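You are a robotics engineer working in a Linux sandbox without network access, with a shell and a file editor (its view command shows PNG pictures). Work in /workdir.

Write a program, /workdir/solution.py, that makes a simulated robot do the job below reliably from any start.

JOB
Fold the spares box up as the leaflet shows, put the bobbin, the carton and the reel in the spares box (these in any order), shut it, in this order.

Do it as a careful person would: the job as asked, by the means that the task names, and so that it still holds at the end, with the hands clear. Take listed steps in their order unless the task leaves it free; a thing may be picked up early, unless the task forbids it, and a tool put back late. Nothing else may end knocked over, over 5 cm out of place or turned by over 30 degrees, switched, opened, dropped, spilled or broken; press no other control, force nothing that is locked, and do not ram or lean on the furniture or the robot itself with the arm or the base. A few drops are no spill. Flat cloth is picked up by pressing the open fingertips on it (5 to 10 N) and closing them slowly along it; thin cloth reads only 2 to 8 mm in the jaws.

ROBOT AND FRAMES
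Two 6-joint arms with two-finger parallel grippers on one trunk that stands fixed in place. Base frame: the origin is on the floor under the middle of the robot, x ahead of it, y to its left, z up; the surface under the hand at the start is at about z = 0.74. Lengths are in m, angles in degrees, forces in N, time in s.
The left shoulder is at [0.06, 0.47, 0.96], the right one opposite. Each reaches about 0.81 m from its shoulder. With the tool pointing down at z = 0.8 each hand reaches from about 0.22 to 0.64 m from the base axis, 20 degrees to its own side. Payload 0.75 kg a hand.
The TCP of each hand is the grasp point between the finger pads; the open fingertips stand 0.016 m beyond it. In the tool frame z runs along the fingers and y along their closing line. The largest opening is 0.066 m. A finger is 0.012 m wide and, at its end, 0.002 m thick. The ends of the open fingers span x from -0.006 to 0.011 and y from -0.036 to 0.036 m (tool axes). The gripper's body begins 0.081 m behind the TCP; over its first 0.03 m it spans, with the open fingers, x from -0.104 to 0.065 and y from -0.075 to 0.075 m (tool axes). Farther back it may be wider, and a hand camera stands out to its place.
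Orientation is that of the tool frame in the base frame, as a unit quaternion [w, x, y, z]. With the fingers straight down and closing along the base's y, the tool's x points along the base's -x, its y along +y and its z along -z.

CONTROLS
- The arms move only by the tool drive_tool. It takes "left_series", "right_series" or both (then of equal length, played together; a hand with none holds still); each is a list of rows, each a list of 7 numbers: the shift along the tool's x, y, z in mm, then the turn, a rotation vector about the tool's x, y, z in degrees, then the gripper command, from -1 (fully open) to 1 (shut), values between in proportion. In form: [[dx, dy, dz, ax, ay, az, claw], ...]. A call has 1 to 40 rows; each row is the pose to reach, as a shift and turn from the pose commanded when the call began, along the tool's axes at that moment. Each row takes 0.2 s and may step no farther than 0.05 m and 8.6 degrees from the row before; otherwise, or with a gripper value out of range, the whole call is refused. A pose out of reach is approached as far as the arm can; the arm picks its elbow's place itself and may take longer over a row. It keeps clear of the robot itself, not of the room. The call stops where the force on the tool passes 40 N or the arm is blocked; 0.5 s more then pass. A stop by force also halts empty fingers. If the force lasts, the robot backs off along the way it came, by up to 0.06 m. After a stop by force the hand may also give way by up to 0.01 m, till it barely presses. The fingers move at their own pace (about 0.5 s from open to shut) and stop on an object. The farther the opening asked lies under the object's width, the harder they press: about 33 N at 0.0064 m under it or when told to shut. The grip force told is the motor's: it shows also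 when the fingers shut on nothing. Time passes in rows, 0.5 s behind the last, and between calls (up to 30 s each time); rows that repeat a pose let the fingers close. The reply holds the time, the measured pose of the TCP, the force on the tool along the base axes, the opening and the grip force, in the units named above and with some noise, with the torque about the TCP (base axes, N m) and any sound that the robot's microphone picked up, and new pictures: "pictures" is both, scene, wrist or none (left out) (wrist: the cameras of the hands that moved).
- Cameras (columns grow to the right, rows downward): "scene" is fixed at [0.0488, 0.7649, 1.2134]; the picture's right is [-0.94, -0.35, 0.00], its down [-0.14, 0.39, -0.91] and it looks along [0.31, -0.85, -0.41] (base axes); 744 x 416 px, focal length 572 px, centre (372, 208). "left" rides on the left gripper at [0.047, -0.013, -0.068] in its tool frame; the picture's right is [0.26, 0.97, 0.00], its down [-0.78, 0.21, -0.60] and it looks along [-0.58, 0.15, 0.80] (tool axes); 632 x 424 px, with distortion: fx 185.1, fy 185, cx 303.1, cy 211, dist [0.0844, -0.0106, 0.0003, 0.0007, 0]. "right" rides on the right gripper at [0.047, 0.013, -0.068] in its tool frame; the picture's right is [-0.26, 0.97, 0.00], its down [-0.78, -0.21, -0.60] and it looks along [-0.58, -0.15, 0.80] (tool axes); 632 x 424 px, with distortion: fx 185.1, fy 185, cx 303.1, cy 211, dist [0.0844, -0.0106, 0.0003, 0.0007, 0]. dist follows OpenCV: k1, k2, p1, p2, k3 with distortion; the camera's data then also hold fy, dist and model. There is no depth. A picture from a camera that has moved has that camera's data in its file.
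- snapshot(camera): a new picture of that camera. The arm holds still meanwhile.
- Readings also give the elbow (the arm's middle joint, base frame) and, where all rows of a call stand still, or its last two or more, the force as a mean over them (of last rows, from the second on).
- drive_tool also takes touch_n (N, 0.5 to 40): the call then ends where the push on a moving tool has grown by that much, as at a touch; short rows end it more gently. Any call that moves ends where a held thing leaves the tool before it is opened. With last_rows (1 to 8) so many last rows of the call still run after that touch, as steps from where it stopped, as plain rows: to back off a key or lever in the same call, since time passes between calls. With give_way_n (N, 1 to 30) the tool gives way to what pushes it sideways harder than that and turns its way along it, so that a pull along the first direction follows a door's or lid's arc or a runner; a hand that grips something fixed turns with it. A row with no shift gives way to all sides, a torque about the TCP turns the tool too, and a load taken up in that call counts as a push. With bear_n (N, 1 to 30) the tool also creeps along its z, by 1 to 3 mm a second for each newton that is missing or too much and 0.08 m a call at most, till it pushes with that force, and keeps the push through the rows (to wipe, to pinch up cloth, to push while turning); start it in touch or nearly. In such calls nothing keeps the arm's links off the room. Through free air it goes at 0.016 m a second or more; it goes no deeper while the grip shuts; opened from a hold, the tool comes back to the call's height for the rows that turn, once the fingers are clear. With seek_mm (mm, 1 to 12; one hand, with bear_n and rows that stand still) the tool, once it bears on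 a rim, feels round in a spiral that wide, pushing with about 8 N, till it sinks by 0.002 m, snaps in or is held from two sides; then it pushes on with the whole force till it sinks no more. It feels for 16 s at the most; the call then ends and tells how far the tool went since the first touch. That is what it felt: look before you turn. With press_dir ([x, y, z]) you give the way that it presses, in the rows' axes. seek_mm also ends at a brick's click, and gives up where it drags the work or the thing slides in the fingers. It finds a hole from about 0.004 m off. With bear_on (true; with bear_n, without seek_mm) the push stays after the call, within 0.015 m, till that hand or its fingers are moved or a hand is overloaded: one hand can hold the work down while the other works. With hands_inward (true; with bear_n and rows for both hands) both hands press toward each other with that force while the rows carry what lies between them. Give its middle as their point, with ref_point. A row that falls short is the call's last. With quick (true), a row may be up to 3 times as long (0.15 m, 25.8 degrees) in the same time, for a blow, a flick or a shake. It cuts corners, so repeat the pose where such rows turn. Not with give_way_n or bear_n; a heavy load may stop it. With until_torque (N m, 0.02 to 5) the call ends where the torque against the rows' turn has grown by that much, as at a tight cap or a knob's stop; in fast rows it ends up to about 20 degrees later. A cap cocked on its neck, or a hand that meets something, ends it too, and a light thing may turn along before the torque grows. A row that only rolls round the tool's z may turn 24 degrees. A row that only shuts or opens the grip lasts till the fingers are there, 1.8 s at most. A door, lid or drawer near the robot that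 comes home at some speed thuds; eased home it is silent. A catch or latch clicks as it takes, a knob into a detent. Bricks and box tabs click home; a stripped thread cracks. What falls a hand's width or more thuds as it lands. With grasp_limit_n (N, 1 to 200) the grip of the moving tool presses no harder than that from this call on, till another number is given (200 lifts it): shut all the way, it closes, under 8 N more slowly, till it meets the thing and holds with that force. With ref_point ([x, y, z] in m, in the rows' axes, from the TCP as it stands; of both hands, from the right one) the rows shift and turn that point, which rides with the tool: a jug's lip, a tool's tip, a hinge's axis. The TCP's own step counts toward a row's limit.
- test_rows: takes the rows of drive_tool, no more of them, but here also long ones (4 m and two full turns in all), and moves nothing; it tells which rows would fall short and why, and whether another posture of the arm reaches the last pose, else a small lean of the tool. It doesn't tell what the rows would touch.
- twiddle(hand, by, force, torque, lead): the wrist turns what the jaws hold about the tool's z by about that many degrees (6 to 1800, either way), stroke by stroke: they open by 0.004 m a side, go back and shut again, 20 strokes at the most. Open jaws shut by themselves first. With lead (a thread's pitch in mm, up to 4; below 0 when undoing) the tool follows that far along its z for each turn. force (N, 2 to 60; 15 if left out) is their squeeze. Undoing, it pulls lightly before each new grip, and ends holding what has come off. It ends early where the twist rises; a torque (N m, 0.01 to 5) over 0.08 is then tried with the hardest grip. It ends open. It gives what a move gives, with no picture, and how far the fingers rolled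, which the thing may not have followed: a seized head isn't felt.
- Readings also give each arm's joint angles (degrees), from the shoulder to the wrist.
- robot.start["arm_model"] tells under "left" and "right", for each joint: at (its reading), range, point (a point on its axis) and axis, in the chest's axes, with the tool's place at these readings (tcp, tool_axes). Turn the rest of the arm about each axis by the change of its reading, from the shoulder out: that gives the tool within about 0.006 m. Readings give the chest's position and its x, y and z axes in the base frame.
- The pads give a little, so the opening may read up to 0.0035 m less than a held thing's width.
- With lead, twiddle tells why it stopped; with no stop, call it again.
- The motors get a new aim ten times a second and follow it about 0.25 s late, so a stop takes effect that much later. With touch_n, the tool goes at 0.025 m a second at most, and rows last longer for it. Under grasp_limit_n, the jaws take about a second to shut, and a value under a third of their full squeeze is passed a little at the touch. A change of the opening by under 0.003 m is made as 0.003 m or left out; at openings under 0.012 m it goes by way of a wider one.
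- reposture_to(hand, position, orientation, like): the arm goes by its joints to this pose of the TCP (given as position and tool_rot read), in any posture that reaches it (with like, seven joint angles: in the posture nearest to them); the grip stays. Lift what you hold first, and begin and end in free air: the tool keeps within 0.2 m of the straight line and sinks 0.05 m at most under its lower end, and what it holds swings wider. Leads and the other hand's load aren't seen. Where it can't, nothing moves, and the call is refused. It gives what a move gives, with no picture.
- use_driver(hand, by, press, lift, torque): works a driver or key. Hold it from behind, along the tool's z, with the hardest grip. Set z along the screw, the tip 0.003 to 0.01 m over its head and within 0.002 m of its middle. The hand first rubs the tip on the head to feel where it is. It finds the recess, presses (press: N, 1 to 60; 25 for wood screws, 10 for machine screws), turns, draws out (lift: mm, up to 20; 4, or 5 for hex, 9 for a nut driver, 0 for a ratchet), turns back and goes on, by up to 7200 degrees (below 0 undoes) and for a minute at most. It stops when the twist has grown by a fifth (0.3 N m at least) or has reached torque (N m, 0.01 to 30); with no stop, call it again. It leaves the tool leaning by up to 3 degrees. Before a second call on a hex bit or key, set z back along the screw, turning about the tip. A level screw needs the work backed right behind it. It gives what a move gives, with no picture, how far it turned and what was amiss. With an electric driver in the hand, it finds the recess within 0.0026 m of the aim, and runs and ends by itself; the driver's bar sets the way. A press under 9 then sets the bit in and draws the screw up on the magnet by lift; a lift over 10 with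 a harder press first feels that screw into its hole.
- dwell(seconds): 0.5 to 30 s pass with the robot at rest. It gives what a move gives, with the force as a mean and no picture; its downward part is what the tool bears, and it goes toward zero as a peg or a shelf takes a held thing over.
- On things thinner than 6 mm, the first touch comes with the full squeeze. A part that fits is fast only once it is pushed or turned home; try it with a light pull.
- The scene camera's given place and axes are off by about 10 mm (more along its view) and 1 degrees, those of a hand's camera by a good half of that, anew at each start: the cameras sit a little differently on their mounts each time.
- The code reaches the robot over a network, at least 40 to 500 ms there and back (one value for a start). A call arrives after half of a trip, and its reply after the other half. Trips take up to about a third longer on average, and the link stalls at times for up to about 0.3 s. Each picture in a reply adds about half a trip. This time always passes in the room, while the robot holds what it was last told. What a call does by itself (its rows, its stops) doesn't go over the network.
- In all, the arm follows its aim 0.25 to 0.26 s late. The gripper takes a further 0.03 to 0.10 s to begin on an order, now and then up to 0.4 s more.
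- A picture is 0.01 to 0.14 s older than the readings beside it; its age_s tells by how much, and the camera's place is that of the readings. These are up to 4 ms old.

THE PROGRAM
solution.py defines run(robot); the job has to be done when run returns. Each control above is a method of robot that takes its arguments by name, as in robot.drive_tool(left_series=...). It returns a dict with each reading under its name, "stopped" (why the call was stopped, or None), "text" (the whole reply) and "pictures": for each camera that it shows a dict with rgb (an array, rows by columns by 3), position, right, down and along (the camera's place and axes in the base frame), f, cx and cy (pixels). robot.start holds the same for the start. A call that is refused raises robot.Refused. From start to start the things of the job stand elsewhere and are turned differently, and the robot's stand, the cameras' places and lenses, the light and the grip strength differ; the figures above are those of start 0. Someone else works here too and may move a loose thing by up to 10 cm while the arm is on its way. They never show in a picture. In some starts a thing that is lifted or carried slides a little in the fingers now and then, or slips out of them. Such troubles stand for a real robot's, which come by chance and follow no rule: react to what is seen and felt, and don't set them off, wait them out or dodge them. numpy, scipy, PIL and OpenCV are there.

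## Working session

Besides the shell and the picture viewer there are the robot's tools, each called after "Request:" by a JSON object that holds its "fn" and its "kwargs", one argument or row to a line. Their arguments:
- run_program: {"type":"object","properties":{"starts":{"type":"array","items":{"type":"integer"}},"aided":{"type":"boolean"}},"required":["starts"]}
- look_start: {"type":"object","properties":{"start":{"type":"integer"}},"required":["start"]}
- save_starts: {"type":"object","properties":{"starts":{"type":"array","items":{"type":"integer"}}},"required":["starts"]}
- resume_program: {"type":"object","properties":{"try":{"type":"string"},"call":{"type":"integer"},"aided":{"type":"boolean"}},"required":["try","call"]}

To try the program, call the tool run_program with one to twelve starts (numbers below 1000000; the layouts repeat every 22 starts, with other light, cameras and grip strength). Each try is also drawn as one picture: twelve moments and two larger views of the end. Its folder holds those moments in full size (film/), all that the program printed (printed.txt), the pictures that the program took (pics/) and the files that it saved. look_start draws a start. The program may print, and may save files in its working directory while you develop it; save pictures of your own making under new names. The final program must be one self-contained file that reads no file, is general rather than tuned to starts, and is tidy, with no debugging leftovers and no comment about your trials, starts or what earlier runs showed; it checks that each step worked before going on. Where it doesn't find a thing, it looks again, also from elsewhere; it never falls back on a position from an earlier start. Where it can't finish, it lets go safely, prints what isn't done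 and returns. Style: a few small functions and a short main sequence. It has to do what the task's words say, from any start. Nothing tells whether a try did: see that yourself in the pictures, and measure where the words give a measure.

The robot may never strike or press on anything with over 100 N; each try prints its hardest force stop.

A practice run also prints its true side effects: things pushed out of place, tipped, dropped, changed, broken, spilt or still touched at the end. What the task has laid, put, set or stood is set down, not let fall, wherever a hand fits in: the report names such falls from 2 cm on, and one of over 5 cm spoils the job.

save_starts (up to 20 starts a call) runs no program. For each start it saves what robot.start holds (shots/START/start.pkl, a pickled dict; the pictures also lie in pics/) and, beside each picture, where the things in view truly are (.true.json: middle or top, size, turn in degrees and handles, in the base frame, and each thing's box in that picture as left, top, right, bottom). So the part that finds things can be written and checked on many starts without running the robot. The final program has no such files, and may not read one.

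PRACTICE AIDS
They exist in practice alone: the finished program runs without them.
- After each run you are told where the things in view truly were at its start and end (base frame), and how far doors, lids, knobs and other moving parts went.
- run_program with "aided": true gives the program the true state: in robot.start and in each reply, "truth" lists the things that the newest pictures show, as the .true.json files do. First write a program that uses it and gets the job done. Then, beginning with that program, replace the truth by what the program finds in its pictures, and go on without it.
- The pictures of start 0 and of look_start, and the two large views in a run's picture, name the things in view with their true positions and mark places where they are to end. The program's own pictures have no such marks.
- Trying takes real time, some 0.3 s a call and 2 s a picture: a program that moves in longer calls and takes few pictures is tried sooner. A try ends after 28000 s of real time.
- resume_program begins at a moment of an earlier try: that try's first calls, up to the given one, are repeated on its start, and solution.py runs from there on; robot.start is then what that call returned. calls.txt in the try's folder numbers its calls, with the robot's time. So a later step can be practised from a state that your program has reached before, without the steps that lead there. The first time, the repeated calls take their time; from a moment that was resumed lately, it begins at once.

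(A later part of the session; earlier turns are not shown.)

```bash
cd /workdir && ls && ls dev src runs && cat src/a_head.py src/b_arm.py
```

```text
dev
last
mk
pics
runs
sheet.py
shots
solution.py
src
start0
v
dev:
arm2.py
base.py
cam4.pkl
cams.pkl
e1.py
e10.py
e11.py
e12.py
e2.py
e3.py
e4.py
e5.py
e6.py
e7.py
e8.py
e9.py
fing.py
fit0.py
fit1.py
fit2.py
fit3.py
fits.pkl
h.py
kin.py
mock.py
ops.py
rect.py
tops.py

runs:
003_start12
004_start2
005_start20
006_start20
007_start20
008_start20
009_start20
010_start20
011_start20
012_start20
013_start20
014_start20
015_start20
016_start20
017_start20
018_start20
019_start20
020_start20
021_start20
022_start20
023_start20
024_start20
025_start20
026_start20
027_start20
028_start20

src:
a_head.py
b_arm.py
import cv2
import numpy as np
from scipy.spatial.transform import Rotation

X, Y, Z = np.eye(3)
LEFT, RIGHT = 1, -1
NAME = {LEFT: "left", RIGHT: "right"}
BENCH = 740.0
WIDE = 66.0


class Trouble(Exception):
    """A step did not work and cannot be put right."""


def turn(vector):
    return Rotation.from_rotvec(vector, degrees=True).as_matrix()


def turn_of(matrix):
    return Rotation.from_matrix(matrix).as_rotvec(degrees=True)


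def unit(vector):
    return np.asarray(vector, float) / np.linalg.norm(vector)


def cos(degrees):
    return np.cos(np.radians(degrees))


def sin(degrees):
    return np.sin(np.radians(degrees))


class Arm:
    """One arm: its kinematics, and rows that allow for its soft joints. Lengths in mm."""

    JOINTS = [0, 1, 3, 4, 5, 6]
    LAG = np.array([0.2, 1.0, 0.55, 0.35, 0.25, 0.35])
    SAG = np.array([0, 0.35, 0, 0, 0.2, 0])
    STIFFNESS = np.array([170, 250, 390, 70, 170, 15.0]) * 1000

    def __init__(self, side, start):
        self.name = NAME[side]
        model, chest = start["arm_model"][self.name], np.array(start["chest position"])
        self.zero = np.array(model["at"])[self.JOINTS]
        self.range = np.array(model["range"])[self.JOINTS]
        self.points = (np.array(model["point"])[self.JOINTS] + chest) * 1000
        self.axes = np.array([unit(a) for a in np.array(model["axis"])[self.JOINTS]])
        self.tcp = (np.array(model["tcp"]) + chest) * 1000
        self.frame = turn(turn_of(np.array(model["tool_axes"]).T))
        self.offsets = np.zeros(6)
        self.heading = np.zeros(6)
        self.gap = WIDE
        self.read(start)
        self.resync()

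    def forward(self, joints):
        """Place, axes and Jacobian of the tool."""
        R, t, points, axes = np.eye(3), np.zeros(3), [], []
        for point, axis, step in zip(self.points, self.axes, turn(self.axes * (joints - self.zero)[:, None])):
            points.append(R @ point + t)
            axes.append(R @ axis)
            R, t = R @ step, R @ (point - step @ point) + t
        p = R @ self.tcp + t
        return p, R @ self.frame, np.vstack([np.cross(axes, p - points).T, np.transpose(axes)])

    def inverse(self, p, R, joints):
        """Joint angles near the given ones for this pose, and whether they reach it."""
        joints, weight = np.array(joints, float), np.repeat([1, 200], 3)
        for _ in range(40):
            here, axes, J = self.forward(joints)
            miss = np.r_[p - here, np.radians(turn_of(R @ axes.T))] * weight
            if np.abs(miss).max() < 0.02:
                break
            J = J * weight[:, None]
            step = np.degrees(np.linalg.solve(J.T @ J + np.eye(6), J.T @ miss))
            joints += step * min(1, 15 / np.abs(step).max())
        free = np.all(joints > self.range[:, 0] + 3) and np.all(joints < self.range[:, 1] - 3)
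        return joints, np.abs(miss).max() < 0.3 and free and joints[2] > 25

    def read(self, reply):
        w, x, y, z = reply[self.name + "_tool_rot"]
        self.told = np.array(reply[self.name + "_position"]) * 1000, Rotation.from_quat([x, y, z, w]).as_matrix()
        self.joints = self.inverse(*self.told, np.array(reply[self.name + "_joint angles"])[self.JOINTS])[0]
        self.width = reply[self.name + "_gripper_width"] * 1000
        self.felt = np.array(reply[self.name + "_force"])

    def resync(self):
        """Takes the measured pose as the commanded one, as the robot does after a stop."""
        self.command, self.aim, self.force = self.told, self.joints + self.offsets, np.zeros(3)

    def pose(self):
        return self.forward(self.joints + self.offsets)[:2]

    def posture(self, p, R):
        """The natural joint angles for a pose."""
        wrist = p - 200 * R[:, 2] - self.points[1]
        for roll in (0, -110, 110):
            joints = self.inverse(p, R, [np.degrees(np.arctan2(wrist[1], wrist[0])), 30, 80, 0, 70, roll])[0]
            joints[3:] = (joints[3:] + 180) % 360 - 180
            if joints[4] < 0:
                joints[3:] = (joints[3:] * [1, -1, 1] + [0, 180, 0]) % 360 - 180
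            joints, ok = self.inverse(p, R, joints)
            if ok:
                return joints
        print('IK! posture', self.name, joints.round()); return joints

    def steps(self, p, R, count, pace, swing):
        """Joint angles along a straight line to a pose, or along a swing of the joints."""
        here, axes, _ = self.forward(self.aim)
        angle = turn_of(axes.T @ R)
        if swing:
            goal = self.posture(p, R)
            probe = [self.forward(joints)[:2] for joints in np.linspace(self.aim, goal, 9)]
            count = max(count, *(8 * max(np.linalg.norm(b[0] - a[0]) / 40, np.linalg.norm(turn_of(a[1].T @ b[1])) / 7.3)
                                 for a, b in zip(probe, probe[1:])))
            return np.linspace(self.aim, goal, int(np.ceil(count)) + 1)[1:]
        count = max(count, np.linalg.norm(p - here) / pace, np.linalg.norm(angle) / 7)
        steps = [self.aim]
        for share in np.linspace(0, 1, int(np.ceil(count - 1e-3)) + 1)[1:]:
            joints, ok = self.inverse(here + (p - here) * share, axes @ turn(angle * share), steps[-1])
            if not ok:
                print('IK!', self.name, joints.round())
            steps.append(joints)
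        return steps[1:]

    def plan(self, path, pace, swing):
        """Commanded poses and gaps that take the true tool through waypoints (place, axes, gap, force)."""
        commands = []
        for p, R, gap, force in path:
            steps = self.steps(p, R, max(np.linalg.norm(force - self.force) / 6, abs(gap - self.gap) / 20, 1), pace, swing)
            for done, joints in enumerate(steps, 1):
                share = done / len(steps)
                self.heading = np.clip(self.heading + (joints - self.aim) / 0.3, -1, 1)
                self.aim = joints
                torque = self.forward(joints)[2][:3].T @ (self.force + (force - self.force) * share)
                lead = self.LAG * self.heading - self.SAG + np.degrees(torque / self.STIFFNESS)
                place, axes, _ = self.forward(joints - self.offsets + lead)
                before = commands[-1] if commands else self.command
                shift, angle = place - before[0], turn_of(before[1].T @ axes)
                parts = int(max(np.linalg.norm(shift) / 49, np.linalg.norm(angle) / 8.5)) + 1
                for part in np.arange(1, parts + 1) / parts:
                    commands.append((before[0] + shift * part, before[1] @ turn(angle * part), self.gap + (gap - self.gap) * share))
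            self.gap, self.force = gap, force
        return commands

    def rows(self, commands):
        p0, R0 = self.command
        self.command = commands[-1][:2]
        return [np.r_[R0.T @ (p - p0), turn_of(R0.T @ R), np.clip(1 - 2 * gap / WIDE, -1, 1)].tolist() for p, R, gap in commands]
```

```bash
cd /workdir && cat dev/h.py dev/ops.py dev/e9.py dev/e10.py dev/e11.py
```

```text
MOCK=False
import re, pickle, os, time
np.set_printoptions(precision=1, suppress=True, linewidth=170)
def truth(r): return {t['name'].replace('spares box ',''):t for t in r.get('truth',[])}
def angles(r): return {k:t['now'] for k,t in truth(r).items() if 'now' in t}
def short(k): return ''.join(w[0] for w in k.split()).upper() if k not in('lid',) else k
def true_frame(r):
    T=truth(r); a=[];b=[]
    for k,p in (('left side',(0,76.3)),('right side',(0,-76.3)),('front wall',(-66.4,0)),('back wall',(66.6,0))):
        if k in T: a.append(p); b.append(T[k]['pivot'][:2])
    a=np.array(a); b=np.array(b)*1000; A=a-a.mean(0); Bb=b-b.mean(0)
    yaw=np.degrees(np.arctan2((A[:,0]*Bb[:,1]-A[:,1]*Bb[:,0]).sum(),(A*Bb).sum())); B=turn(Z*yaw)
    return np.r_[b.mean(0)-B[:2,:2]@a.mean(0),BENCH],B
class Rig:
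    def __init__(s,robot):
        s.robot=robot; s.r=robot.start; s.arms={h:Arm(h,s.r) for h in NAME}; s.log=[]; s.n=0
        for h in NAME: s.arms[h].offsets=DQ[h]; s.arms[h].resync()
        if s.r['time_s']>0:
            for n,t,arms in pickle.load(open('/workdir/runs/%s/log.pkl'%RESUME,'rb')):
                s.log.append((n,t,arms))
                if abs(t-s.r['time_s'])<.06: s.arms={h:Arm.__new__(Arm) for h in NAME}; [s.arms[h].__dict__.update(arms[h]) for h in NAME]; s.n=n; break
            else: raise Exception('no state')
        s.locate()
    def locate(s):
        if not MOCK: s.o,s.B=true_frame(s.r)
        elif not hasattr(s,'o'): s.o,s.B=np.r_[s.robot.pose[:2],BENCH],turn(Z*s.robot.pose[2])
    def at(s,tip,R,gap,finger=0,force=(0,0,0)):
        R=s.B@R
        return s.o+s.B@np.array(tip,float)-R@[0,finger*gap/2,16],R,gap,s.B@np.array(force,float)
    def note(s,r,tag,hands):
        s.r=r; s.n+=1
        for a in s.arms.values():
            a.read(r)
        if 'out of reach' in r['text']: print(r['text']); raise Exception('short')
        if r['stopped']:
            for a in s.arms.values(): a.resync()
        if MOCK:
            if s.robot.rep: print(s.n,tag,list(hands),s.robot.rep)
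            return
        s.log.append((s.n,r['time_s'],{h:dict(a.__dict__) for h,a in s.arms.items()}))
        pickle.dump(s.log,open('log.pkl','wb'))
        msg=f"{s.n} {tag}"
        for h in hands:
            a=s.arms[h]; p,R=a.pose(); pa,Ra,_=a.forward(a.aim)
            msg+=f" {a.name[0]} e={(s.B.T@(p-pa)).round().astype(int)} F={(s.B.T@a.felt).round().astype(int)} w={a.width:.0f}"
        b=truth(r).get('spares box')
        if b:
            o,B=true_frame(r); d=s.B.T@(o-s.o); dy=turn_of(s.B.T@B)[2]
            if np.abs(d).max()>1.4 or abs(dy)>.9 or b['tilt']: msg+=f" box {d[:2].round().astype(int)} {dy:.0f} tilt{b['tilt']}"
        an={short(k):round(v) for k,v in angles(r).items()}; old=getattr(s,'an',{}); ch={k:v for k,v in an.items() if abs(v-old.get(k,0))>1}
        s.an={**old,**ch}
        print(msg,' '.join(f'{k}={v}' for k,v in ch.items()),r['stopped'] or '')
        for l in r['text'].split('\n'):
            if l.strip() and not l.startswith(('time_s','left_','right_','chest','stopped','left joints','right joints')): print('   ',l[:200])
    def move(s,paths,pace=25,hold=0,tag='',swing=False,**kw):
        plans={h:s.arms[h].plan(p,pace,swing) for h,p in paths.items()}
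        n=max(map(len,plans.values()))+hold
        plans={h:v+[v[-1]]*(n-len(v)) for h,v in plans.items()}
        i=0
        while i<n:
            keep={h:(s.arms[h].aim,s.arms[h].force) for h in NAME}
            s.note(s.robot.drive_tool(**{NAME[h]+'_series':s.arms[h].rows(v[i:i+40]) for h,v in plans.items()},**kw),tag,paths)
            why=s.r['stopped']
            if why and 'held thing' in why:
                for h in plans: s.arms[h].aim,s.arms[h].force=keep[h]
                i+=int(re.search(r'row (\d+)',why).group(1))
            elif why: break
            else: i+=40
    def wait(s,t): s.note(s.robot.dwell(seconds=t),'dwell',NAME)
    def snap(s,c):
        r=s.robot.snapshot(camera=c); s.n+=1; return r
DQ={RIGHT:np.array([1.06,.29,.19,-2.72,-1.47,0]),LEFT:np.array([-.27,-.18,.41,.55,-.1,0])}
def lean(side,inward,ahead=0,camera=-X):
    z=turn(Y*-ahead)@np.array([0,-side*sin(inward),-cos(inward)])
    x=unit(camera-z*(camera@z))
    return np.column_stack([x,np.cross(z,x),z])
def fly(g,goals,z=70,tag='fly'):
    """straight up to z, then a joint swing to the goals"""
    ups={}
    for s in goals:
        a=g.arms[s]; p,R,_=a.forward(a.aim); low=(p+16*R[:,2])[2]-abs(R[2,1])*a.gap/2
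        if low<BENCH+z-3: ups[s]=[(p+Z*(BENCH+z-low),R,a.gap,np.zeros(3))]
    if ups: g.move(ups,tag='up',pace=30)
    g.move({s:[w] for s,w in goals.items()},swing=True,tag=tag)
def park(g,s): return g.at((20,s*150,80),lean(s,25),0)
def hold(g,s,u=0,v=25,press=18,L=28,A=0,other=None):
    R=lean(s,L,A)
    fly(g,{s:g.at((u,s*v,70),R,0),**({-s:other} if other else {})})
    g.move({s:[g.at((u,s*v,10),R,0),g.at((u,s*v,3),R,0),g.at((u,s*v,3),R,0,force=(0,0,-press))]},hold=1,tag='hold')
def slide(g,o,yaw):
    W=lambda s,z,F=0:g.at((20,s*50,z),lean(s,30),0,force=(0,0,-F))
    fly(g,{s:W(s,40) for s in NAME})
    g.move({s:[W(s,8),W(s,3,12)] for s in NAME},hold=1,tag='press')
    o0,y0=g.o,turn_of(g.B)[2]; paths={s:[] for s in NAME}
    n=int(max(np.linalg.norm(o-o0)/9,abs(yaw-y0)/3))+1
    for k in np.linspace(0,1,n+1)[1:]:
        g.o,g.B=o0+(o-o0)*k,turn(Z*(y0+(yaw-y0)*k))
        for s in NAME: paths[s].append(W(s,3,12))
    g.move({s:p+[W(s,3,6),W(s,3,0),W(s,20)] for s,p in paths.items()},tag='slide')
def side(g,s,wait=15):
    W=lambda v,z,F=(0,0,0):g.at((0,s*v,z),lean(s,42),WIDE,s,F)
    hold(g,-s,other=W(129,70)); g.locate()
    f,press=12,6
    for _ in range(3):
        g.move({s:[W(129,8),W(129,1),W(129,1,(0,0,-press))]},tag='down')
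        g.move({s:[W(121.5,1,(0,-s*4,-press)),W(121.5,1,(0,-s*f,-press/2))]},tag='in')
        g.move({s:[W(76.3+45*cos(a),1+45*sin(a),(0,-s*f*k,2)) for a,k in ((15,1),(30,.8),(45,.4))]},tag='flick')
        if MOCK or angles(g.r)[NAME[s]+' side']>35: break
        g.move({s:[W(132,45)]},tag='back'); g.locate()
        if angles(g.r)[NAME[s]+' side']>5: break
    g.move({s:[W(129,20)]},tag='back')
    arc=lambda a,F=2:W(76.3+33*cos(a)+1.5*sin(a),1.5+33*sin(a)-1.5*cos(a),(0,-s*F*sin(a),F*cos(a)))
    g.move({s:[W(129,8),W(129,1,(0,0,-3)),W(112,1,(0,-s*2,-2))]+[arc(a) for a in range(15,136,15)]},tag='fold')
    g.wait(wait)
    g.move({s:[arc(a,0) for a in range(120,50,-15)]},tag='release')
def ear_pose(g,s,e,a,gap,z=25,shift=0,r=45):
    out=np.array([e*cos(a),-s*sin(a),0]); zz=-Z*cos(13)+out*sin(13); x=-out*cos(13)-Z*sin(13)
    return g.at(np.array([e*63.2,s*(76.3+shift),z])+r*out,np.column_stack([x,np.cross(zz,x),zz]),gap)
def ears(g,s,top=158,which=(1,-1)):
    if len(which)>1: hold(g,-s,160,60,L=35,A=10,other=ear_pose(g,s,1,0,54,70,6))
    for e in which:
        g.locate()
        W=lambda *a:ear_pose(g,s,e,*a)
        if e<0: fly(g,{s:W(0,54,70,6)})
        g.move({s:[W(0,54,25,6),W(0,0)]},hold=1,tag='grip')
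        g.move({s:[W(a,0) for a in np.linspace(0,top,24)[1:]]},hold=5,tag='ear')
        g.move({s:[W(a,0) for a in np.linspace(top,100,9)[1:]]+[W(90,30),W(90,30,70)]},tag='ear off')
def tilt(g,o,yaw):
    def W(s,gap,a=0,z=24,v=76.3):
        pivot=np.array([66.5*np.sign(a),0,1.5]); T=turn(Y*a)
        return g.at(pivot+T@(np.array([0,s*v,z])-pivot),T@lean(s,0,10),gap)
    fly(g,{s:park(g,s) for s in NAME}); g.locate()
    fly(g,{s:W(s,50,0,70,83) for s in NAME})
    g.move({s:[W(s,50,0,24,83),W(s,0)] for s in NAME},hold=1,tag='grip')
    for top in (-36,30):
        g.move({s:[W(s,0,a) for a in np.linspace(0,top,7)[1:]] for s in NAME},hold=1,tag='tilt')
        g.move({s:[W(s,0,a) for a in np.linspace(top,0,7)[1:]] for s in NAME},tag='level')
    g.o,g.B=o,turn(Z*yaw)
    g.move({s:[W(s,0)] for s in NAME},pace=10,hold=1,tag='carry')
    g.move({s:[W(s,36,0,24,80),W(s,36,0,70,82)] for s in NAME},tag='off')
def wall_pose(g,s,gap,a=0,z=24,v=76.3,F=(0,0,0),u=0,A=10):
    pivot=np.array([66.5*np.sign(a),0,1.5]); T=turn(Y*a)
    return g.at(pivot+T@(np.array([u,s*v,z])-pivot),T@lean(s,0,A),gap,force=F)
def raise_front(g,s):
    R=turn(Z*-s*10)@lean(s,53)
    W=lambda u,v,z,F=(0,0,0):g.at((u,s*v,z),R,WIDE,s,F)
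    g.locate()
    fly(g,{s:W(-130,95,70)})
    g.move({s:[W(-130,92,8),W(-130,88,3),W(-130,64,4)]},tag='under')
    def arc(a,v=60): return W(-66.4-68*cos(a)-12*sin(a),v,2+68*sin(a)-12*cos(a)*sin(a))
    g.move({s:[arc(a) for a in (15,30,45)]},tag='raise')
    g.move({s:[arc(a,55) for a in (60,75,86)]},tag='raise',hold=5)
    g.move({s:[arc(a,55) for a in (70,55,40)]+[W(-135,100,55),W(-100,130,80)]},tag='off')
def roll_front(g,s,v=38):
    def W(u,z,gap,tilt=20,F=(0,0,0)):
        R=lean(s,15,tilt,s*Y)
        return g.at((u,s*v,z),R,gap,int(np.sign(R[0,1])),F)
    g.locate()
    fly(g,{s:W(-120,120,0,12)},z=120)
    g.move({s:[W(-150,100,0,12),W(-150,54,0,12),W(-122,70,0),W(-100,80,20),W(-72,84,40)]},pace=12,tag='push')
    g.move({s:[W(-48,79,52),W(-36,66,56)]},pace=10,tag='push')
    g.move({s:[W(-29,52,56),W(-27,46,46,20,(0,0,-3))]},pace=8,tag='roll',hold=1)
    g.move({s:[W(-27,36,45,15,(0,0,-4)),W(-30,26,42,10,(0,0,-4))]},pace=8,tag='roll',hold=1)
    g.move({s:[W(-35,18,37,4,(0,0,-4)),W(-40,11,32,0,(0,0,-4))]},pace=8,tag='roll',hold=1)
    g.move({s:[W(-52,9,17,0),W(-63.4,9,0,0)]},pace=8,tag='pinch',hold=3)
    g.move({s:[W(-48,9,30,0),W(-48,70,30,0)]},tag='off')
def panel(g,s,hinge,n,R):
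    hinge=np.array(hinge,float); n=np.array(n,float); f=int(np.sign(R[:,1]@n))
    return lambda d,z,Fn=0,Fz=0,gap=46:g.at(hinge+n*d+Z*z,R,gap,f,n*Fn+Z*Fz)
def flick(g,s,W,r,name,press=6):
    for f in (13,16,10,18):
        g.move({s:[W(r+8,9),W(r+8,0),W(r+8,0,0,-press)]},tag='down')
        g.move({s:[W(r,0,-4,-press),W(r,0,-f,-press/2)]},tag='in')
        g.move({s:[W(r*cos(a),r*sin(a)*.85,-f*k,2*k) for a,k in ((15,1.15),(30,1),(45,.6))]},tag='flick')
        g.move({s:[W(r+10,r*.8)]},tag='back',pictures='wrist'); g.locate()
        if MOCK or angles(g.r).get(name,0)>9: break
    else: raise Exception('no flick')
    g.move({s:[W(r+8,8),W(r+6,2),W(r-2,2,-4)]+[W(r*cos(a),r*sin(a)*.78,-5*k,2*k) for a,k in ((20,1),(35,1),(50,1),(65,.8))]+[W(r*.2,r*.7,-3)]},tag='lift')
def flatten(g,s,W,r,wait):
    q=r*.72
    g.move({s:[W(q*cos(a)+2*sin(a),1.5+q*sin(a)-2*cos(a),-3*sin(a),3*cos(a),gap) for a,gap in ((80,46),(90,44),(110,40),(130,32),(150,28),(165,26))]},tag='over')
    g.move({s:[W(-q,6,0,-6,26),W(-q,6,0,-10,26)]},tag='flat',hold=1)
    g.wait(wait)
    g.move({s:[W(-q,6,0,0,26)]+[W(q*cos(a)+2*sin(a),1.5+q*sin(a)-2*cos(a),0,0,gap) for a,gap in ((150,28),(130,32),(110,40),(85,46))]+[W(6,70,0,0,46)]},tag='release')
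def flap(g,s):
    W=panel(g,s,(235,s*22,0),X,lean(s,35,-7,s*Y))
    hold(g,-s,155,-18,L=36,A=18,other=W(45,70)); g.locate()
    flick(g,s,W,36.7,'lid flap'); flatten(g,s,W,36.7,15)
def wing(g,s,u=182):
    W=panel(g,s,(u,s*72,0),s*Y,lean(s,16,10))
    hold(g,-s,u,14,L=24,A=10,other=W(45,70)); g.locate()
    flick(g,s,W,37,NAME[s]+' lid wing'); flatten(g,s,panel(g,s,(u,s*72,0),s*Y,lean(s,34,10)),37,3)
def grab_wall(g,s):
    def W(gap,a=0,z=25,v=76.3,F=(0,0,0)):
        pivot=np.array([66.5,0,1.5]); T=turn(Y*a)
        return g.at(pivot+T@(np.array([-15,s*v,z])-pivot),T@lean(s,0,10,X),gap,force=F)
    return W
def hook(g,s,a,b=0,gap=WIDE,F=(0,0,0),back=0):
    R=lean(s,33,0 if not b else -5,s*Y)
    if b: tip=np.array([66.6-106*sin(b)+2*cos(b),s*12,47+106*cos(b)+2*sin(b)])
    else: tip=np.array([66.6+170*cos(a)-1,s*12,1.5+170*sin(a)-19])
    return g.at(tip+X*back,R,gap,int(np.sign(R[0,1])),F)
def raise_lid(g,s,o):
    W=grab_wall(g,-s)
    fly(g,{s:park(g,s)}); fly(g,{-s:park(g,-s)},z=90); g.locate(); fly(g,{-s:W(44,0,80)})
    g.move({-s:[W(44),W(0)]},hold=1,tag='grip')
    g.move({-s:[W(0,a) for a in np.linspace(0,50,9)[1:]]},hold=2,tag='tilt')
    g.move({-s:[W(0,a) for a in np.linspace(50,0,9)[1:]]+[W(0,F=(0,0,-5))]},tag='level'); g.locate()
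    p,R,gap,F=hook(g,s,17,back=14)
    fly(g,{s:(p+Z*90,R,gap,F)})
    g.move({s:[hook(g,s,17,back=14)]+[hook(g,s,a) for a in range(17,50,8)]},pace=15,tag='hook')
    g.move({s:[hook(g,s,a) for a in range(58,91,8)]+[hook(g,s,90,back=-4)]},pace=15,tag='hook')
    g.wait(10)
    p,R,gap,F=hook(g,s,42,back=8)
    g.move({s:[hook(g,s,a) for a in range(82,41,-8)]+[(p,R,gap,F),(p+Z*80,R,gap,F)]},tag='unhook')
    fly(g,{s:park(g,s)})
    g.o,g.B=o,np.eye(3)
    g.move({-s:[W(0)]},pace=12,hold=1,tag='carry')
    g.move({-s:[W(30),W(30,z=80)]},tag='off'); g.locate()
    fly(g,{-s:park(g,-s)})
def shut(g,s):
    R=lean(-s,22,12)
    p,Rh,gap,F=hook(g,s,42,back=10)
    fly(g,{-s:g.at((-64,-s*45,80),R,0),s:(p+Z*80,Rh,gap,F)})
    g.move({-s:[g.at((-64,-s*45,52),R,0),g.at((-64,-s*45,48),R,0,force=(0,0,-14))]},hold=1,tag='pin')
    g.move({s:[hook(g,s,42,back=10)]+[hook(g,s,a) for a in range(42,91,8)]},pace=15,tag='hook')
    for bs in ((10,20,30,40),(50,60),(66,72),(78,84)):
        g.move({s:[hook(g,s,90,b,WIDE if b<45 else 30) for b in bs]},pace=10,tag='shut',pictures='both')
    g.move({s:[hook(g,s,90,90,30),hook(g,s,90,90,30,(0,0,-12))]},pace=10,tag='press',hold=4,pictures='both')
    p,R,gap,F=hook(g,s,90,90,30)
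    g.move({s:[(p+Z*k,R,gap,F) for k in (0,10,20,90)]},pace=10,tag='off',pictures='both')
    g.wait(5)
    fly(g,{s:park(g,s) for s in NAME})
RESUME=''
def run(robot):
    g=Rig(robot)
    y=g.o[1]
    slide(g,np.array([330,y,BENCH]),0); g.locate()
    for s in (RIGHT,LEFT): side(g,s)
    for s in (LEFT,RIGHT): ears(g,s)
    tilt(g,np.array([360,y,BENCH]),0); g.locate()
    s=RIGHT
    raise_front(g,s)
    roll_front(g,s)
RESUME='020_start20'
def run(robot):
    g=Rig(robot)
    W=lambda *a,**k:wall_pose(g,*a,**k)
    if MOCK: fly(g,{s:W(s,0) for s in NAME})
    g.o,g.B=np.array([365,g.o[1],BENCH]),np.eye(3)
    g.move({s:[W(s,0)] for s in NAME},pace=10,hold=1,tag='carry')
    top=-52
    g.move({s:[W(s,0,a) for a in np.linspace(0,top,10)[1:]] for s in NAME},hold=1,tag='tilt')
    g.move({s:[W(s,0,a) for a in np.linspace(top,0,10)[1:]]+[W(s,0,z=22)] for s in NAME},tag='level')
    s=RIGHT
    g.move({s:[W(s,36,0,24,80),W(s,36,0,70,82)]},tag='off')
    g.move({-s:[W(-s,30),W(-s,30,u=35,A=0,z=25),W(-s,0,u=35,A=0,z=25),W(-s,0,u=35,A=0,z=25,F=(0,0,-5))]},hold=1,tag='regrip')
    raise_front(g,s); g.snap('right'); g.snap('left')
    roll_front(g,s); g.snap('right'); g.snap('left')
RESUME='024_start20'
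def run(robot):
    g=Rig(robot); s=RIGHT
    W=lambda *a,**k:wall_pose(g,*a,u=35,A=0,**k)
    if MOCK: fly(g,{-s:W(-s,0),s:park(g,s)})
    R=lean(s,20)
    fly(g,{s:g.at((-62,s*20,75),R,0)})
    g.move({s:[g.at((-62,s*20,52),R,0),g.at((-62,s*20,48),R,0,force=(0,0,-14))]},hold=2,tag='seat')
    fly(g,{s:park(g,s)})
    g.o,g.B=np.array([262,-10,BENCH]),np.eye(3)
    g.move({-s:[W(-s,0,z=25)]},pace=12,hold=1,tag='carry')
    g.move({-s:[W(-s,30),W(-s,30,z=70)]},tag='off'); g.locate()
    flap(g,s)
    for k in (RIGHT,LEFT): wing(g,k)
    raise_lid(g,s,np.array([320,-10,BENCH]))
    shut(g,s)
    g.snap('right'); g.snap('left'); g.snap('scene')
```

```bash
cd /workdir && cat runs/028_start20/printed.txt | cut -c1-200 | tail -80; cat dev/e12.py; cat dev/mock.py; nproc
```

```text
1 fly l e=[1 0 0] F=[ 2 -2  3] w=0 r e=[ 1  0 -1] F=[0 2 2] w=66  
2 hold l e=[-1  0  0] F=[-4  6 28] w=0  
3 L5 f7 in r e=[-2  1  0] F=[ -3 -13   3] w=66  
4     rise r e=[-2  2 -2] F=[-1 -7 -6] w=66 RS=6 
        angle 5.6 tip z 4.1
5  r e=[-2  1  1] F=[ 3  8 -3] w=66 RS=1 
6 L5 f12 in r e=[-2  2 -1] F=[ -5 -19   4] w=66  
7     rise r e=[-2  2 -7] F=[ 1 -9 -6] w=66  
        angle 1.0 tip z -0.7
8  r e=[ 1 -1 -3] F=[ 2  7 -3] w=66  
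9 L5 f18 in r e=[-1  2 -1] F=[ -3 -21   5] w=66  
10     rise r e=[-1  2 -6] F=[ -1 -18  -6] w=66  
        angle 1.6 tip z 0.1
11  r e=[ 1  1 -3] F=[ 2  6 -4] w=66  
12 L16 f7 in r e=[-1  1  0] F=[ -3 -11   5] w=66  
13     rise r e=[-1  1 -3] F=[-1 -8 -6] w=66 RS=4 
        angle 4.1 tip z 2.7
14  r e=[ 1  2 -2] F=[ 3  6 -4] w=66 RS=1 
15 L16 f12 in r e=[0 1 0] F=[  0 -11   3] w=66  
16     rise r e=[ 0  2 -3] F=[  1 -11  -5] w=66 RS=5 
        angle 5.0 tip z 3.3
17  r e=[ 0  0 -1] F=[ 2  5 -3] w=66 RS=1 
18 L16 f18 in r e=[-1  2  0] F=[ -4 -21   3] w=66  
19     rise r e=[-1  2 -4] F=[  0 -14  -6] w=66 RS=3 
        angle 3.3 tip z 1.9
20  r e=[ 0  0 -2] F=[ 2  6 -4] w=66 RS=0 
21 L16 f7 in r e=[-1  2  2] F=[ -5 -13   6] w=47  
22     rise r e=[-1  2 -2] F=[ 1 -6 -6] w=48 RS=4 
        angle 4.0 tip z 4.5
23  r e=[-2  0 -2] F=[ 2  5 -2] w=46 RS=1 
24 L16 f12 in r e=[0 2 2] F=[ -3 -15   4] w=48  
25     rise r e=[ 0  3 -2] F=[  0 -13  -6] w=48 RS=4 
        angle 4.0 tip z 4.4
26  r e=[-1  1  0] F=[ 1  6 -4] w=46 RS=1 
27 L16 f18 in r e=[-1  3  2] F=[ -1 -17   3] w=48  
28     rise r e=[-1  3 -3] F=[  1 -13  -5] w=49  
        angle 1.9 tip z 3.3
29  r e=[-1  1  0] F=[ 3  6 -3] w=46  
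30 L28 f7 in r e=[-1  1  0] F=[ -4 -16   7] w=66  
31     rise r e=[ 0  1 -3] F=[  1 -10  -5] w=66 RS=4 
        angle 4.4 tip z 3.5
32  r e=[-3  1  0] F=[ 3  5 -4] w=66 RS=1 
33 L28 f12 in r e=[-2  1  0] F=[ -4 -17   4] w=66  
34     rise r e=[-1  1 -2] F=[ 0 -9 -7] w=66 RS=6 
        angle 6.1 tip z 4.3
35  r e=[-1  0  1] F=[ 3  5 -3] w=66 RS=0 
36 L28 f18 in r e=[-2  1  0] F=[ -3 -22   7] w=66  
37     rise r e=[-2  1 -4] F=[  4 -16  -6] w=66 RS=2 
        angle 2.5 tip z 2.1
38  r e=[-3  0  0] F=[ 3  4 -4] w=66 RS=0 
39 L42 f7 in r e=[0 0 0] F=[ -3 -12   5] w=66  
40     rise r e=[ 0  0 -3] F=[  2 -10  -5] w=66 RS=3 
        angle 3.3 tip z 3.6
41  r e=[0 0 2] F=[ 2  5 -4] w=66 RS=0 
42 L42 f12 in r e=[0 0 0] F=[ -6 -21  12] w=66  
43     rise r e=[0 0 0] F=[  1 -10  -6] w=66 RS=6 
        angle 6.0 tip z 6.2
44  r e=[ 1 -2  1] F=[ 2  5 -4] w=66 RS=0 
45 L42 f18 in r e=[0 0 0] F=[ -3 -24   7] w=66  
46     rise r e=[ 0  0 -3] F=[  0 -19  -4] w=66 RS=5 
        angle 4.7 tip z 3.4
47  r e=[0 0 1] F=[ 2  5 -4] w=66 RS=1 
48 L54 f7 in r e=[ 3  0 -1] F=[ -4 -22  18] w=66  
49     rise r e=[ 2  0 -3] F=[ 2 -9 -6] w=66 RS=5 
        angle 5.1 tip z 3.0
50  r e=[-1  1  0] F=[ 2  4 -5] w=66 RS=1 
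51 L54 f12 in r e=[0 0 0] F=[ 1  3 -1] w=66  stopped in row 6 (right hand): the force on the tool passed its limit at 40 N (the readings are from after the stop); the commanded pose is now the measure
    stops so far: 1, the hardest at 40 N
52     rise r e=[-3  7  8] F=[ 0  0 -4] w=66  
    stops so far: 1, the hardest at 40 N
        angle 0.8 tip z 13.9
53  r e=[-1 -3 -1] F=[ 3  5 -4] w=66  
    stops so far: 1, the hardest at 40 N
54 L54 f18 in r e=[0 0 0] F=[-2 -3  4] w=65  stopped in row 6 (right hand): the force on the tool passed its limit at 40 N (the readings are from after the stop); the commanded pose is now the measure
    stops so far: 2, the hardest at 40 N
55     rise r e=[-5 12 11] F=[-1 -2 -4] w=66  
    stops so far: 2, the hardest at 40 N
        angle 0.8 tip z 17.0
56  r e=[-1 -1  0] F=[ 2  4 -4] w=66  
    stops so far: 2, the hardest at 40 N
RESUME=''
def run(robot):
    g=Rig(robot); s=RIGHT
    hold(g,-s,0,25,other=g.at((0,s*129,60),lean(s,30),WIDE,s),press=24)
    for L,A,gap in ((5,0,66),(16,0,66),(16,10,46),(28,0,66),(42,0,66),(54,0,66)):
        W=panel(g,s,(0,s*76.3,0),s*Y,lean(s,L,A)); r=45
        for f in (7,12,18):
            g.locate()
            g.move({s:[W(r+8,9,0,0,gap),W(r+8,0,0,0,gap),W(r+8,0,0,-6,gap),W(r,0,-4,-6,gap),W(r,0,-f,-3,gap)]},tag=f'L{L} f{f} in')
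            g.move({s:[W(r,6,-f,2,gap)]},tag='    rise')
            print('        angle',angles(g.r)['right side'],'tip z',round((g.arms[s].pose()[0]+g.arms[s].pose()[1]@[0,np.sign(g.arms[s].pose()[1][1,1])*s*gap/2,16])[2]-BENCH,1))
            g.move({s:[W(r+8,9,0,0,gap)]},tag='')
"""offline robot: follows rows exactly; reports clearances"""
import sys, pickle, numpy as np
from scipy.spatial import cKDTree
from scipy.spatial.transform import Rotation
def slab(x0,x1,y0,y1,z0,z1,d=7):
    g=np.stack(np.meshgrid(*[np.linspace(a,b,max(2,int(abs(b-a)/d)+1)) for a,b in((x0,x1),(y0,y1),(z0,z1))]),-1).reshape(-1,3)
    return g[(np.isclose(g,g.min(0))|np.isclose(g,g.max(0))).any(1)]
def gripper(side,gap):
    P=[]
    for d in range(0,86,5):
        w0,w1=-6-.4*min(d,63),6+.31*min(d,63)
        if d>70: w0,w1=-22,22
        for s in(1,-1): P.append(slab(w0,w1,s*gap/2,s*(gap/2+2+.36*min(d,75)),16-d,16-d))
    n=sum(map(len,P))
    P+=[slab(-25,25,-62,62,-69,-100),slab(-30,38,-62,62,-98,-101),slab(40,66,-13*side-10,-13*side+10,-71,-99),slab(-27,27,-27,27,-100,-215),slab(-110,-60,-21,21,-97,-150),slab(-70,-25,-12,12,-125,-140)]
    return np.vstack(P),n
class Refused(Exception): pass
class Mock:
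    Refused=Refused
    def __init__(s,ns,start,pose,leaf=610,quiet=False):
        s.ns=ns; s.start=pickle.load(open(f'/workdir/shots/{start}/start.pkl','rb')); s.r=dict(s.start); s.t=0; s.leaf=leaf; s.pose=pose
        s.arms={h:ns['Arm'](h,s.start) for h in (1,-1)}; s.q={h:a.joints.copy() for h,a in s.arms.items()}; s.cmd={h:a.told for h,a in s.arms.items()}; s.gap={1:66,-1:66}; s.rep=''; s.off={1:np.zeros(6),-1:np.zeros(6)}
    def cloud(s,h,q):
        a=s.arms[h]; p,R,_=a.forward(q); P,n=gripper(h,s.gap[h]); P=P@R.T+p
        Rm,t=np.eye(3),np.zeros(3); pts=[]
        for point,step in zip(a.points,s.ns['turn'](a.axes*(q-a.zero)[:,None])): pts.append(Rm@point+t); Rm,t=Rm@step,Rm@(point-step@point)+t
        fore=np.linspace(pts[2],pts[4],30); ring=slab(-20,20,-20,20,-20,20,20)
        return np.vstack([P,(fore[:,None]+ring).reshape(-1,3)]),n
    def drive_tool(s,left_series=None,right_series=None,**kw):
        turn=s.ns['turn']; ser={h:v for h,v in((1,left_series),(-1,right_series)) if v}; n=len(next(iter(ser.values()))); assert n<=40,n
        c0=dict(s.cmd); m=dict(hh=999,trunk=999,bench=999,leaf=999,dq=0,reach=0,q5=99,roll=0); bad=''
        for i in range(n):
            for h,v in ser.items():
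                r=np.array(v[i]); pr=np.array(v[i-1]) if i else np.zeros(7); p0,R0=c0[h]
                da=s.ns['turn_of'](turn(pr[3:6]).T@turn(r[3:6]))
                if np.linalg.norm(r[:3]-pr[:3])>50 or np.linalg.norm(da)>8.6: bad+=f' STEP{i}'
                assert -1<=r[6]<=1,r
                s.cmd[h]=p0+R0@r[:3],R0@turn(r[3:6]); a=s.arms[h]; q,ok=a.inverse(*s.cmd[h],s.q[h]); s.gap[h]=(1-r[6])*33
                if not ok: bad+=f' IK{h}:{i}'
                m['dq']=max(m['dq'],np.abs(q-s.q[h]).max()); s.q[h]=q; m['q5']=min(m['q5'],abs(q[4])); m['roll']=max(m['roll'],abs(q[5]))
                p,R=s.cmd[h]; m['reach']=max(m['reach'],np.linalg.norm(p-200*R[:,2]-a.points[1]))
            C={h:s.cloud(h,s.q[h]+s.off[h]) for h in(1,-1)}
            m['hh']=min(m['hh'],cKDTree(C[1][0]).query(C[-1][0],distance_upper_bound=80)[0].min())
            for h in ser:
                P,k=C[h]; m['trunk']=min(m['trunk'],np.maximum(P[:,0]-168,P[:,2]-840).min()); m['bench']=min(m['bench'],P[k:,2].min()-740)
                L=P[np.abs(P[:,1]-s.pose[1])<220]
                if len(L): m['leaf']=min(m['leaf'],((s.leaf-L[:,0])*.9+(L[:,2]-740)*.42).min())
        s.t+=n*.2+.7; lim=dict(hh=20,trunk=12,bench=24,leaf=20,q5=12)
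        s.rep=bad+''.join(f' {k}={v:.0f}' for k,v in m.items() if (k in lim and v<lim[k]) or (k=='dq' and v>16) or (k=='reach' and v>578) or (k=='roll' and v>160))
        return s.reply()
    def reply(s):
        r=dict(s.r); r['stopped']=None; r['text']=''; r['time_s']=round(s.t,1); r['pictures']={}
        for h,a in s.arms.items():
            p,R,_=a.forward(s.q[h]); x,y,z,w=Rotation.from_matrix(R).as_quat(); n=a.name
            r[n+'_position']=p/1000; r[n+'_tool_rot']=[w,x,y,z]; r[n+'_joint angles']=np.insert(s.q[h],2,0); r[n+'_gripper_width']=s.gap[h]/1000
        return r
    def dwell(s,seconds): s.t+=seconds; s.rep=''; return s.reply()
    def snapshot(s,camera): s.rep=''; return s.reply()
if __name__=='__main__':
    for pose in eval(sys.argv[1]):
        ns={'__name__':'sol'}; exec(open('/workdir/solution.py').read(),ns); ns['MOCK']=True; ns['Arm'].STIFFNESS=1e15; ns['Arm'].LAG=0; ns['Arm'].SAG=0; ns['DQ']={1:np.zeros(6),-1:np.zeros(6)}
        m=Mock(ns,20,pose); print('==',pose); ns['run'](m); print('time',round(m.t))
2
```

```bash
cd /workdir && cat runs/027_start20/printed.txt | cut -c1-200 | tail -120
```

```text
71 fly r e=[2 2 3] F=[-3 -4  1] w=0 LS=90 LBE=79 WT=78 IW=101 RFE=90 FW=90 RS=88 RBE=82 
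72 seat r e=[2 0 0] F=[ 1  0 19] w=0 WT=86 IW=93 
    heard: click, click
73 up r e=[ 1 -1 -1] F=[ 0  0 -3] w=0  
74 fly r e=[-2  0  1] F=[ 5  4 -2] w=0  
75 carry l e=[ 3 -1  1] F=[ 4 -6 -1] w=2 box [4 0] 1 tilt0  
76 off l e=[-4 -2 -1] F=[ 0  1 -4] w=30 box [4 0] 1 tilt0  
77 fly l e=[3 1 0] F=[-4  5  2] w=0 r e=[ 0 -1  0] F=[-10  -6   1] w=46  
78 hold l e=[ 4 -1  3] F=[-7  7 22] w=0  
IK! right [ 33.  67.  43.  38.  61. -72.]
IK! right [ 33.  67.  43.  38.  61. -72.]
79 down r e=[2 1 2] F=[-16 -11  14] w=45  
80 in r e=[0 0 2] F=[11 -2  4] w=48  
81 flick r e=[ 4 -2  2] F=[18  3 -1] w=48 LF=35 
82 back r e=[-2 -1 -3] F=[-11  -6   2] w=46 LF=12 
83 lift r e=[ 1 -1 -1] F=[11  5 -2] w=47 LF=77 
84 over r e=[ 1 -1  2] F=[4 0 4] w=25 LF=164 
85 flat r e=[ 2 -1  2] F=[ 1 -4 16] w=25 LF=172 
86 dwell l e=[ 4 -2  3] F=[-6  7 24] w=0 r e=[ 2 -1  2] F=[ 0 -5 18] w=25  
87 release r e=[-1  0 -1] F=[-1  0 -3] w=46 LF=104 
88 up l e=[ 1  2 -4] F=[ 4 -5 -3] w=0 box [-3  2] 1 tilt0  
89 fly l e=[3 0 0] F=[-5  6  1] w=0 r e=[-1 -1 -2] F=[ 8  5 -2] w=46 box [-3  2] 1 tilt0  
90 hold l e=[2 1 2] F=[-2  4 26] w=0 box [-2  1] 1 tilt0  
91 down r e=[-3  0  0] F=[ 1 -1 16] w=46  
92 in r e=[-4  2  1] F=[ -7 -16   6] w=48  
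93 flick r e=[-5 11  6] F=[ 0  0 -3] w=46  
94 back r e=[-1  1 -2] F=[ 6  5 -2] w=46  
95 down r e=[-2  0  0] F=[-1 -1 13] w=46  
96 in r e=[-3  3  1] F=[ -3 -14   4] w=48  
97 flick r e=[-6 13  7] F=[-1 -1 -4] w=46 RLW=4 
98 back r e=[-2  0 -1] F=[ 5  6 -3] w=46  
99 down r e=[-2 -1  1] F=[-2 -3 13] w=46  
100 in r e=[-3  3  1] F=[ -5 -13   8] w=48  
101 flick r e=[-3 -4 -7] F=[-2 -9 -5] w=48 RLW=27 
102 back r e=[-1  0 -4] F=[ 6  5 -2] w=46 RLW=9 
103 down r e=[-2  0  0] F=[-8 -7 17] w=47  
104 in r e=[-2  4  1] F=[ -2 -16   6] w=48  
105 flick r e=[-3  8  4] F=[ 2 -5 -5] w=47 RLW=57 
106 back r e=[-4 -1 -2] F=[ 6  5 -3] w=46 RLW=26 
107 lift r e=[1 0 1] F=[ -6 -10   2] w=47 RLW=73 
108 over r e=[1 3 1] F=[-4 -4  5] w=25 RLW=162 
109 flat r e=[0 3 0] F=[-4 -5 14] w=26 RLW=172 
110 dwell l e=[2 1 2] F=[-3  5 25] w=0 r e=[0 3 0] F=[-4 -4 15] w=26  
111 release r e=[-2 -1 -2] F=[ 0  1 -4] w=46 RLW=101 
Traceback (most recent call last):
  File "solution.py", line 396, in run
    for k in (RIGHT,LEFT): wing(g,k)
                           ~~~~^^^^^
  File "solution.py", line 340, in wing
    hold(g,-s,u,14,L=24,A=10,other=W(45,70)); g.locate()
    ~~~~^^^^^^^^^^^^^^^^^^^^^^^^^^^^^^^^^^^^
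  File "solution.py", line 237, in hold
    fly(g,{s:g.at((u,s*v,70),R,0),**({-s:other} if other else {})})
    ~~~^^^^^^^^^^^^^^^^^^^^^^^^^^^^^^^^^^^^^^^^^^^^^^^^^^^^^^^^^^^^
  File "solution.py", line 232, in fly
    if ups: g.move(ups,tag='up',pace=30)
            ~~~~~~^^^^^^^^^^^^^^^^^^^^^^
  File "solution.py", line 211, in move
    s.note(s.robot.drive_tool(**{NAME[h]+'_series':s.arms[h].rows(v[i:i+40]) for h,v in plans.items()},**kw),tag,paths)
           ~~~~~~~~~~~~~~~~~~^^^^^^^^^^^^^^^^^^^^^^^^^^^^^^^^^^^^^^^^^^^^^^^^^^^^^^^^^^^^^^^^^^^^^^^^^^^^^^^
Refused: row 1 steps farther than a row can; nothing moved
```

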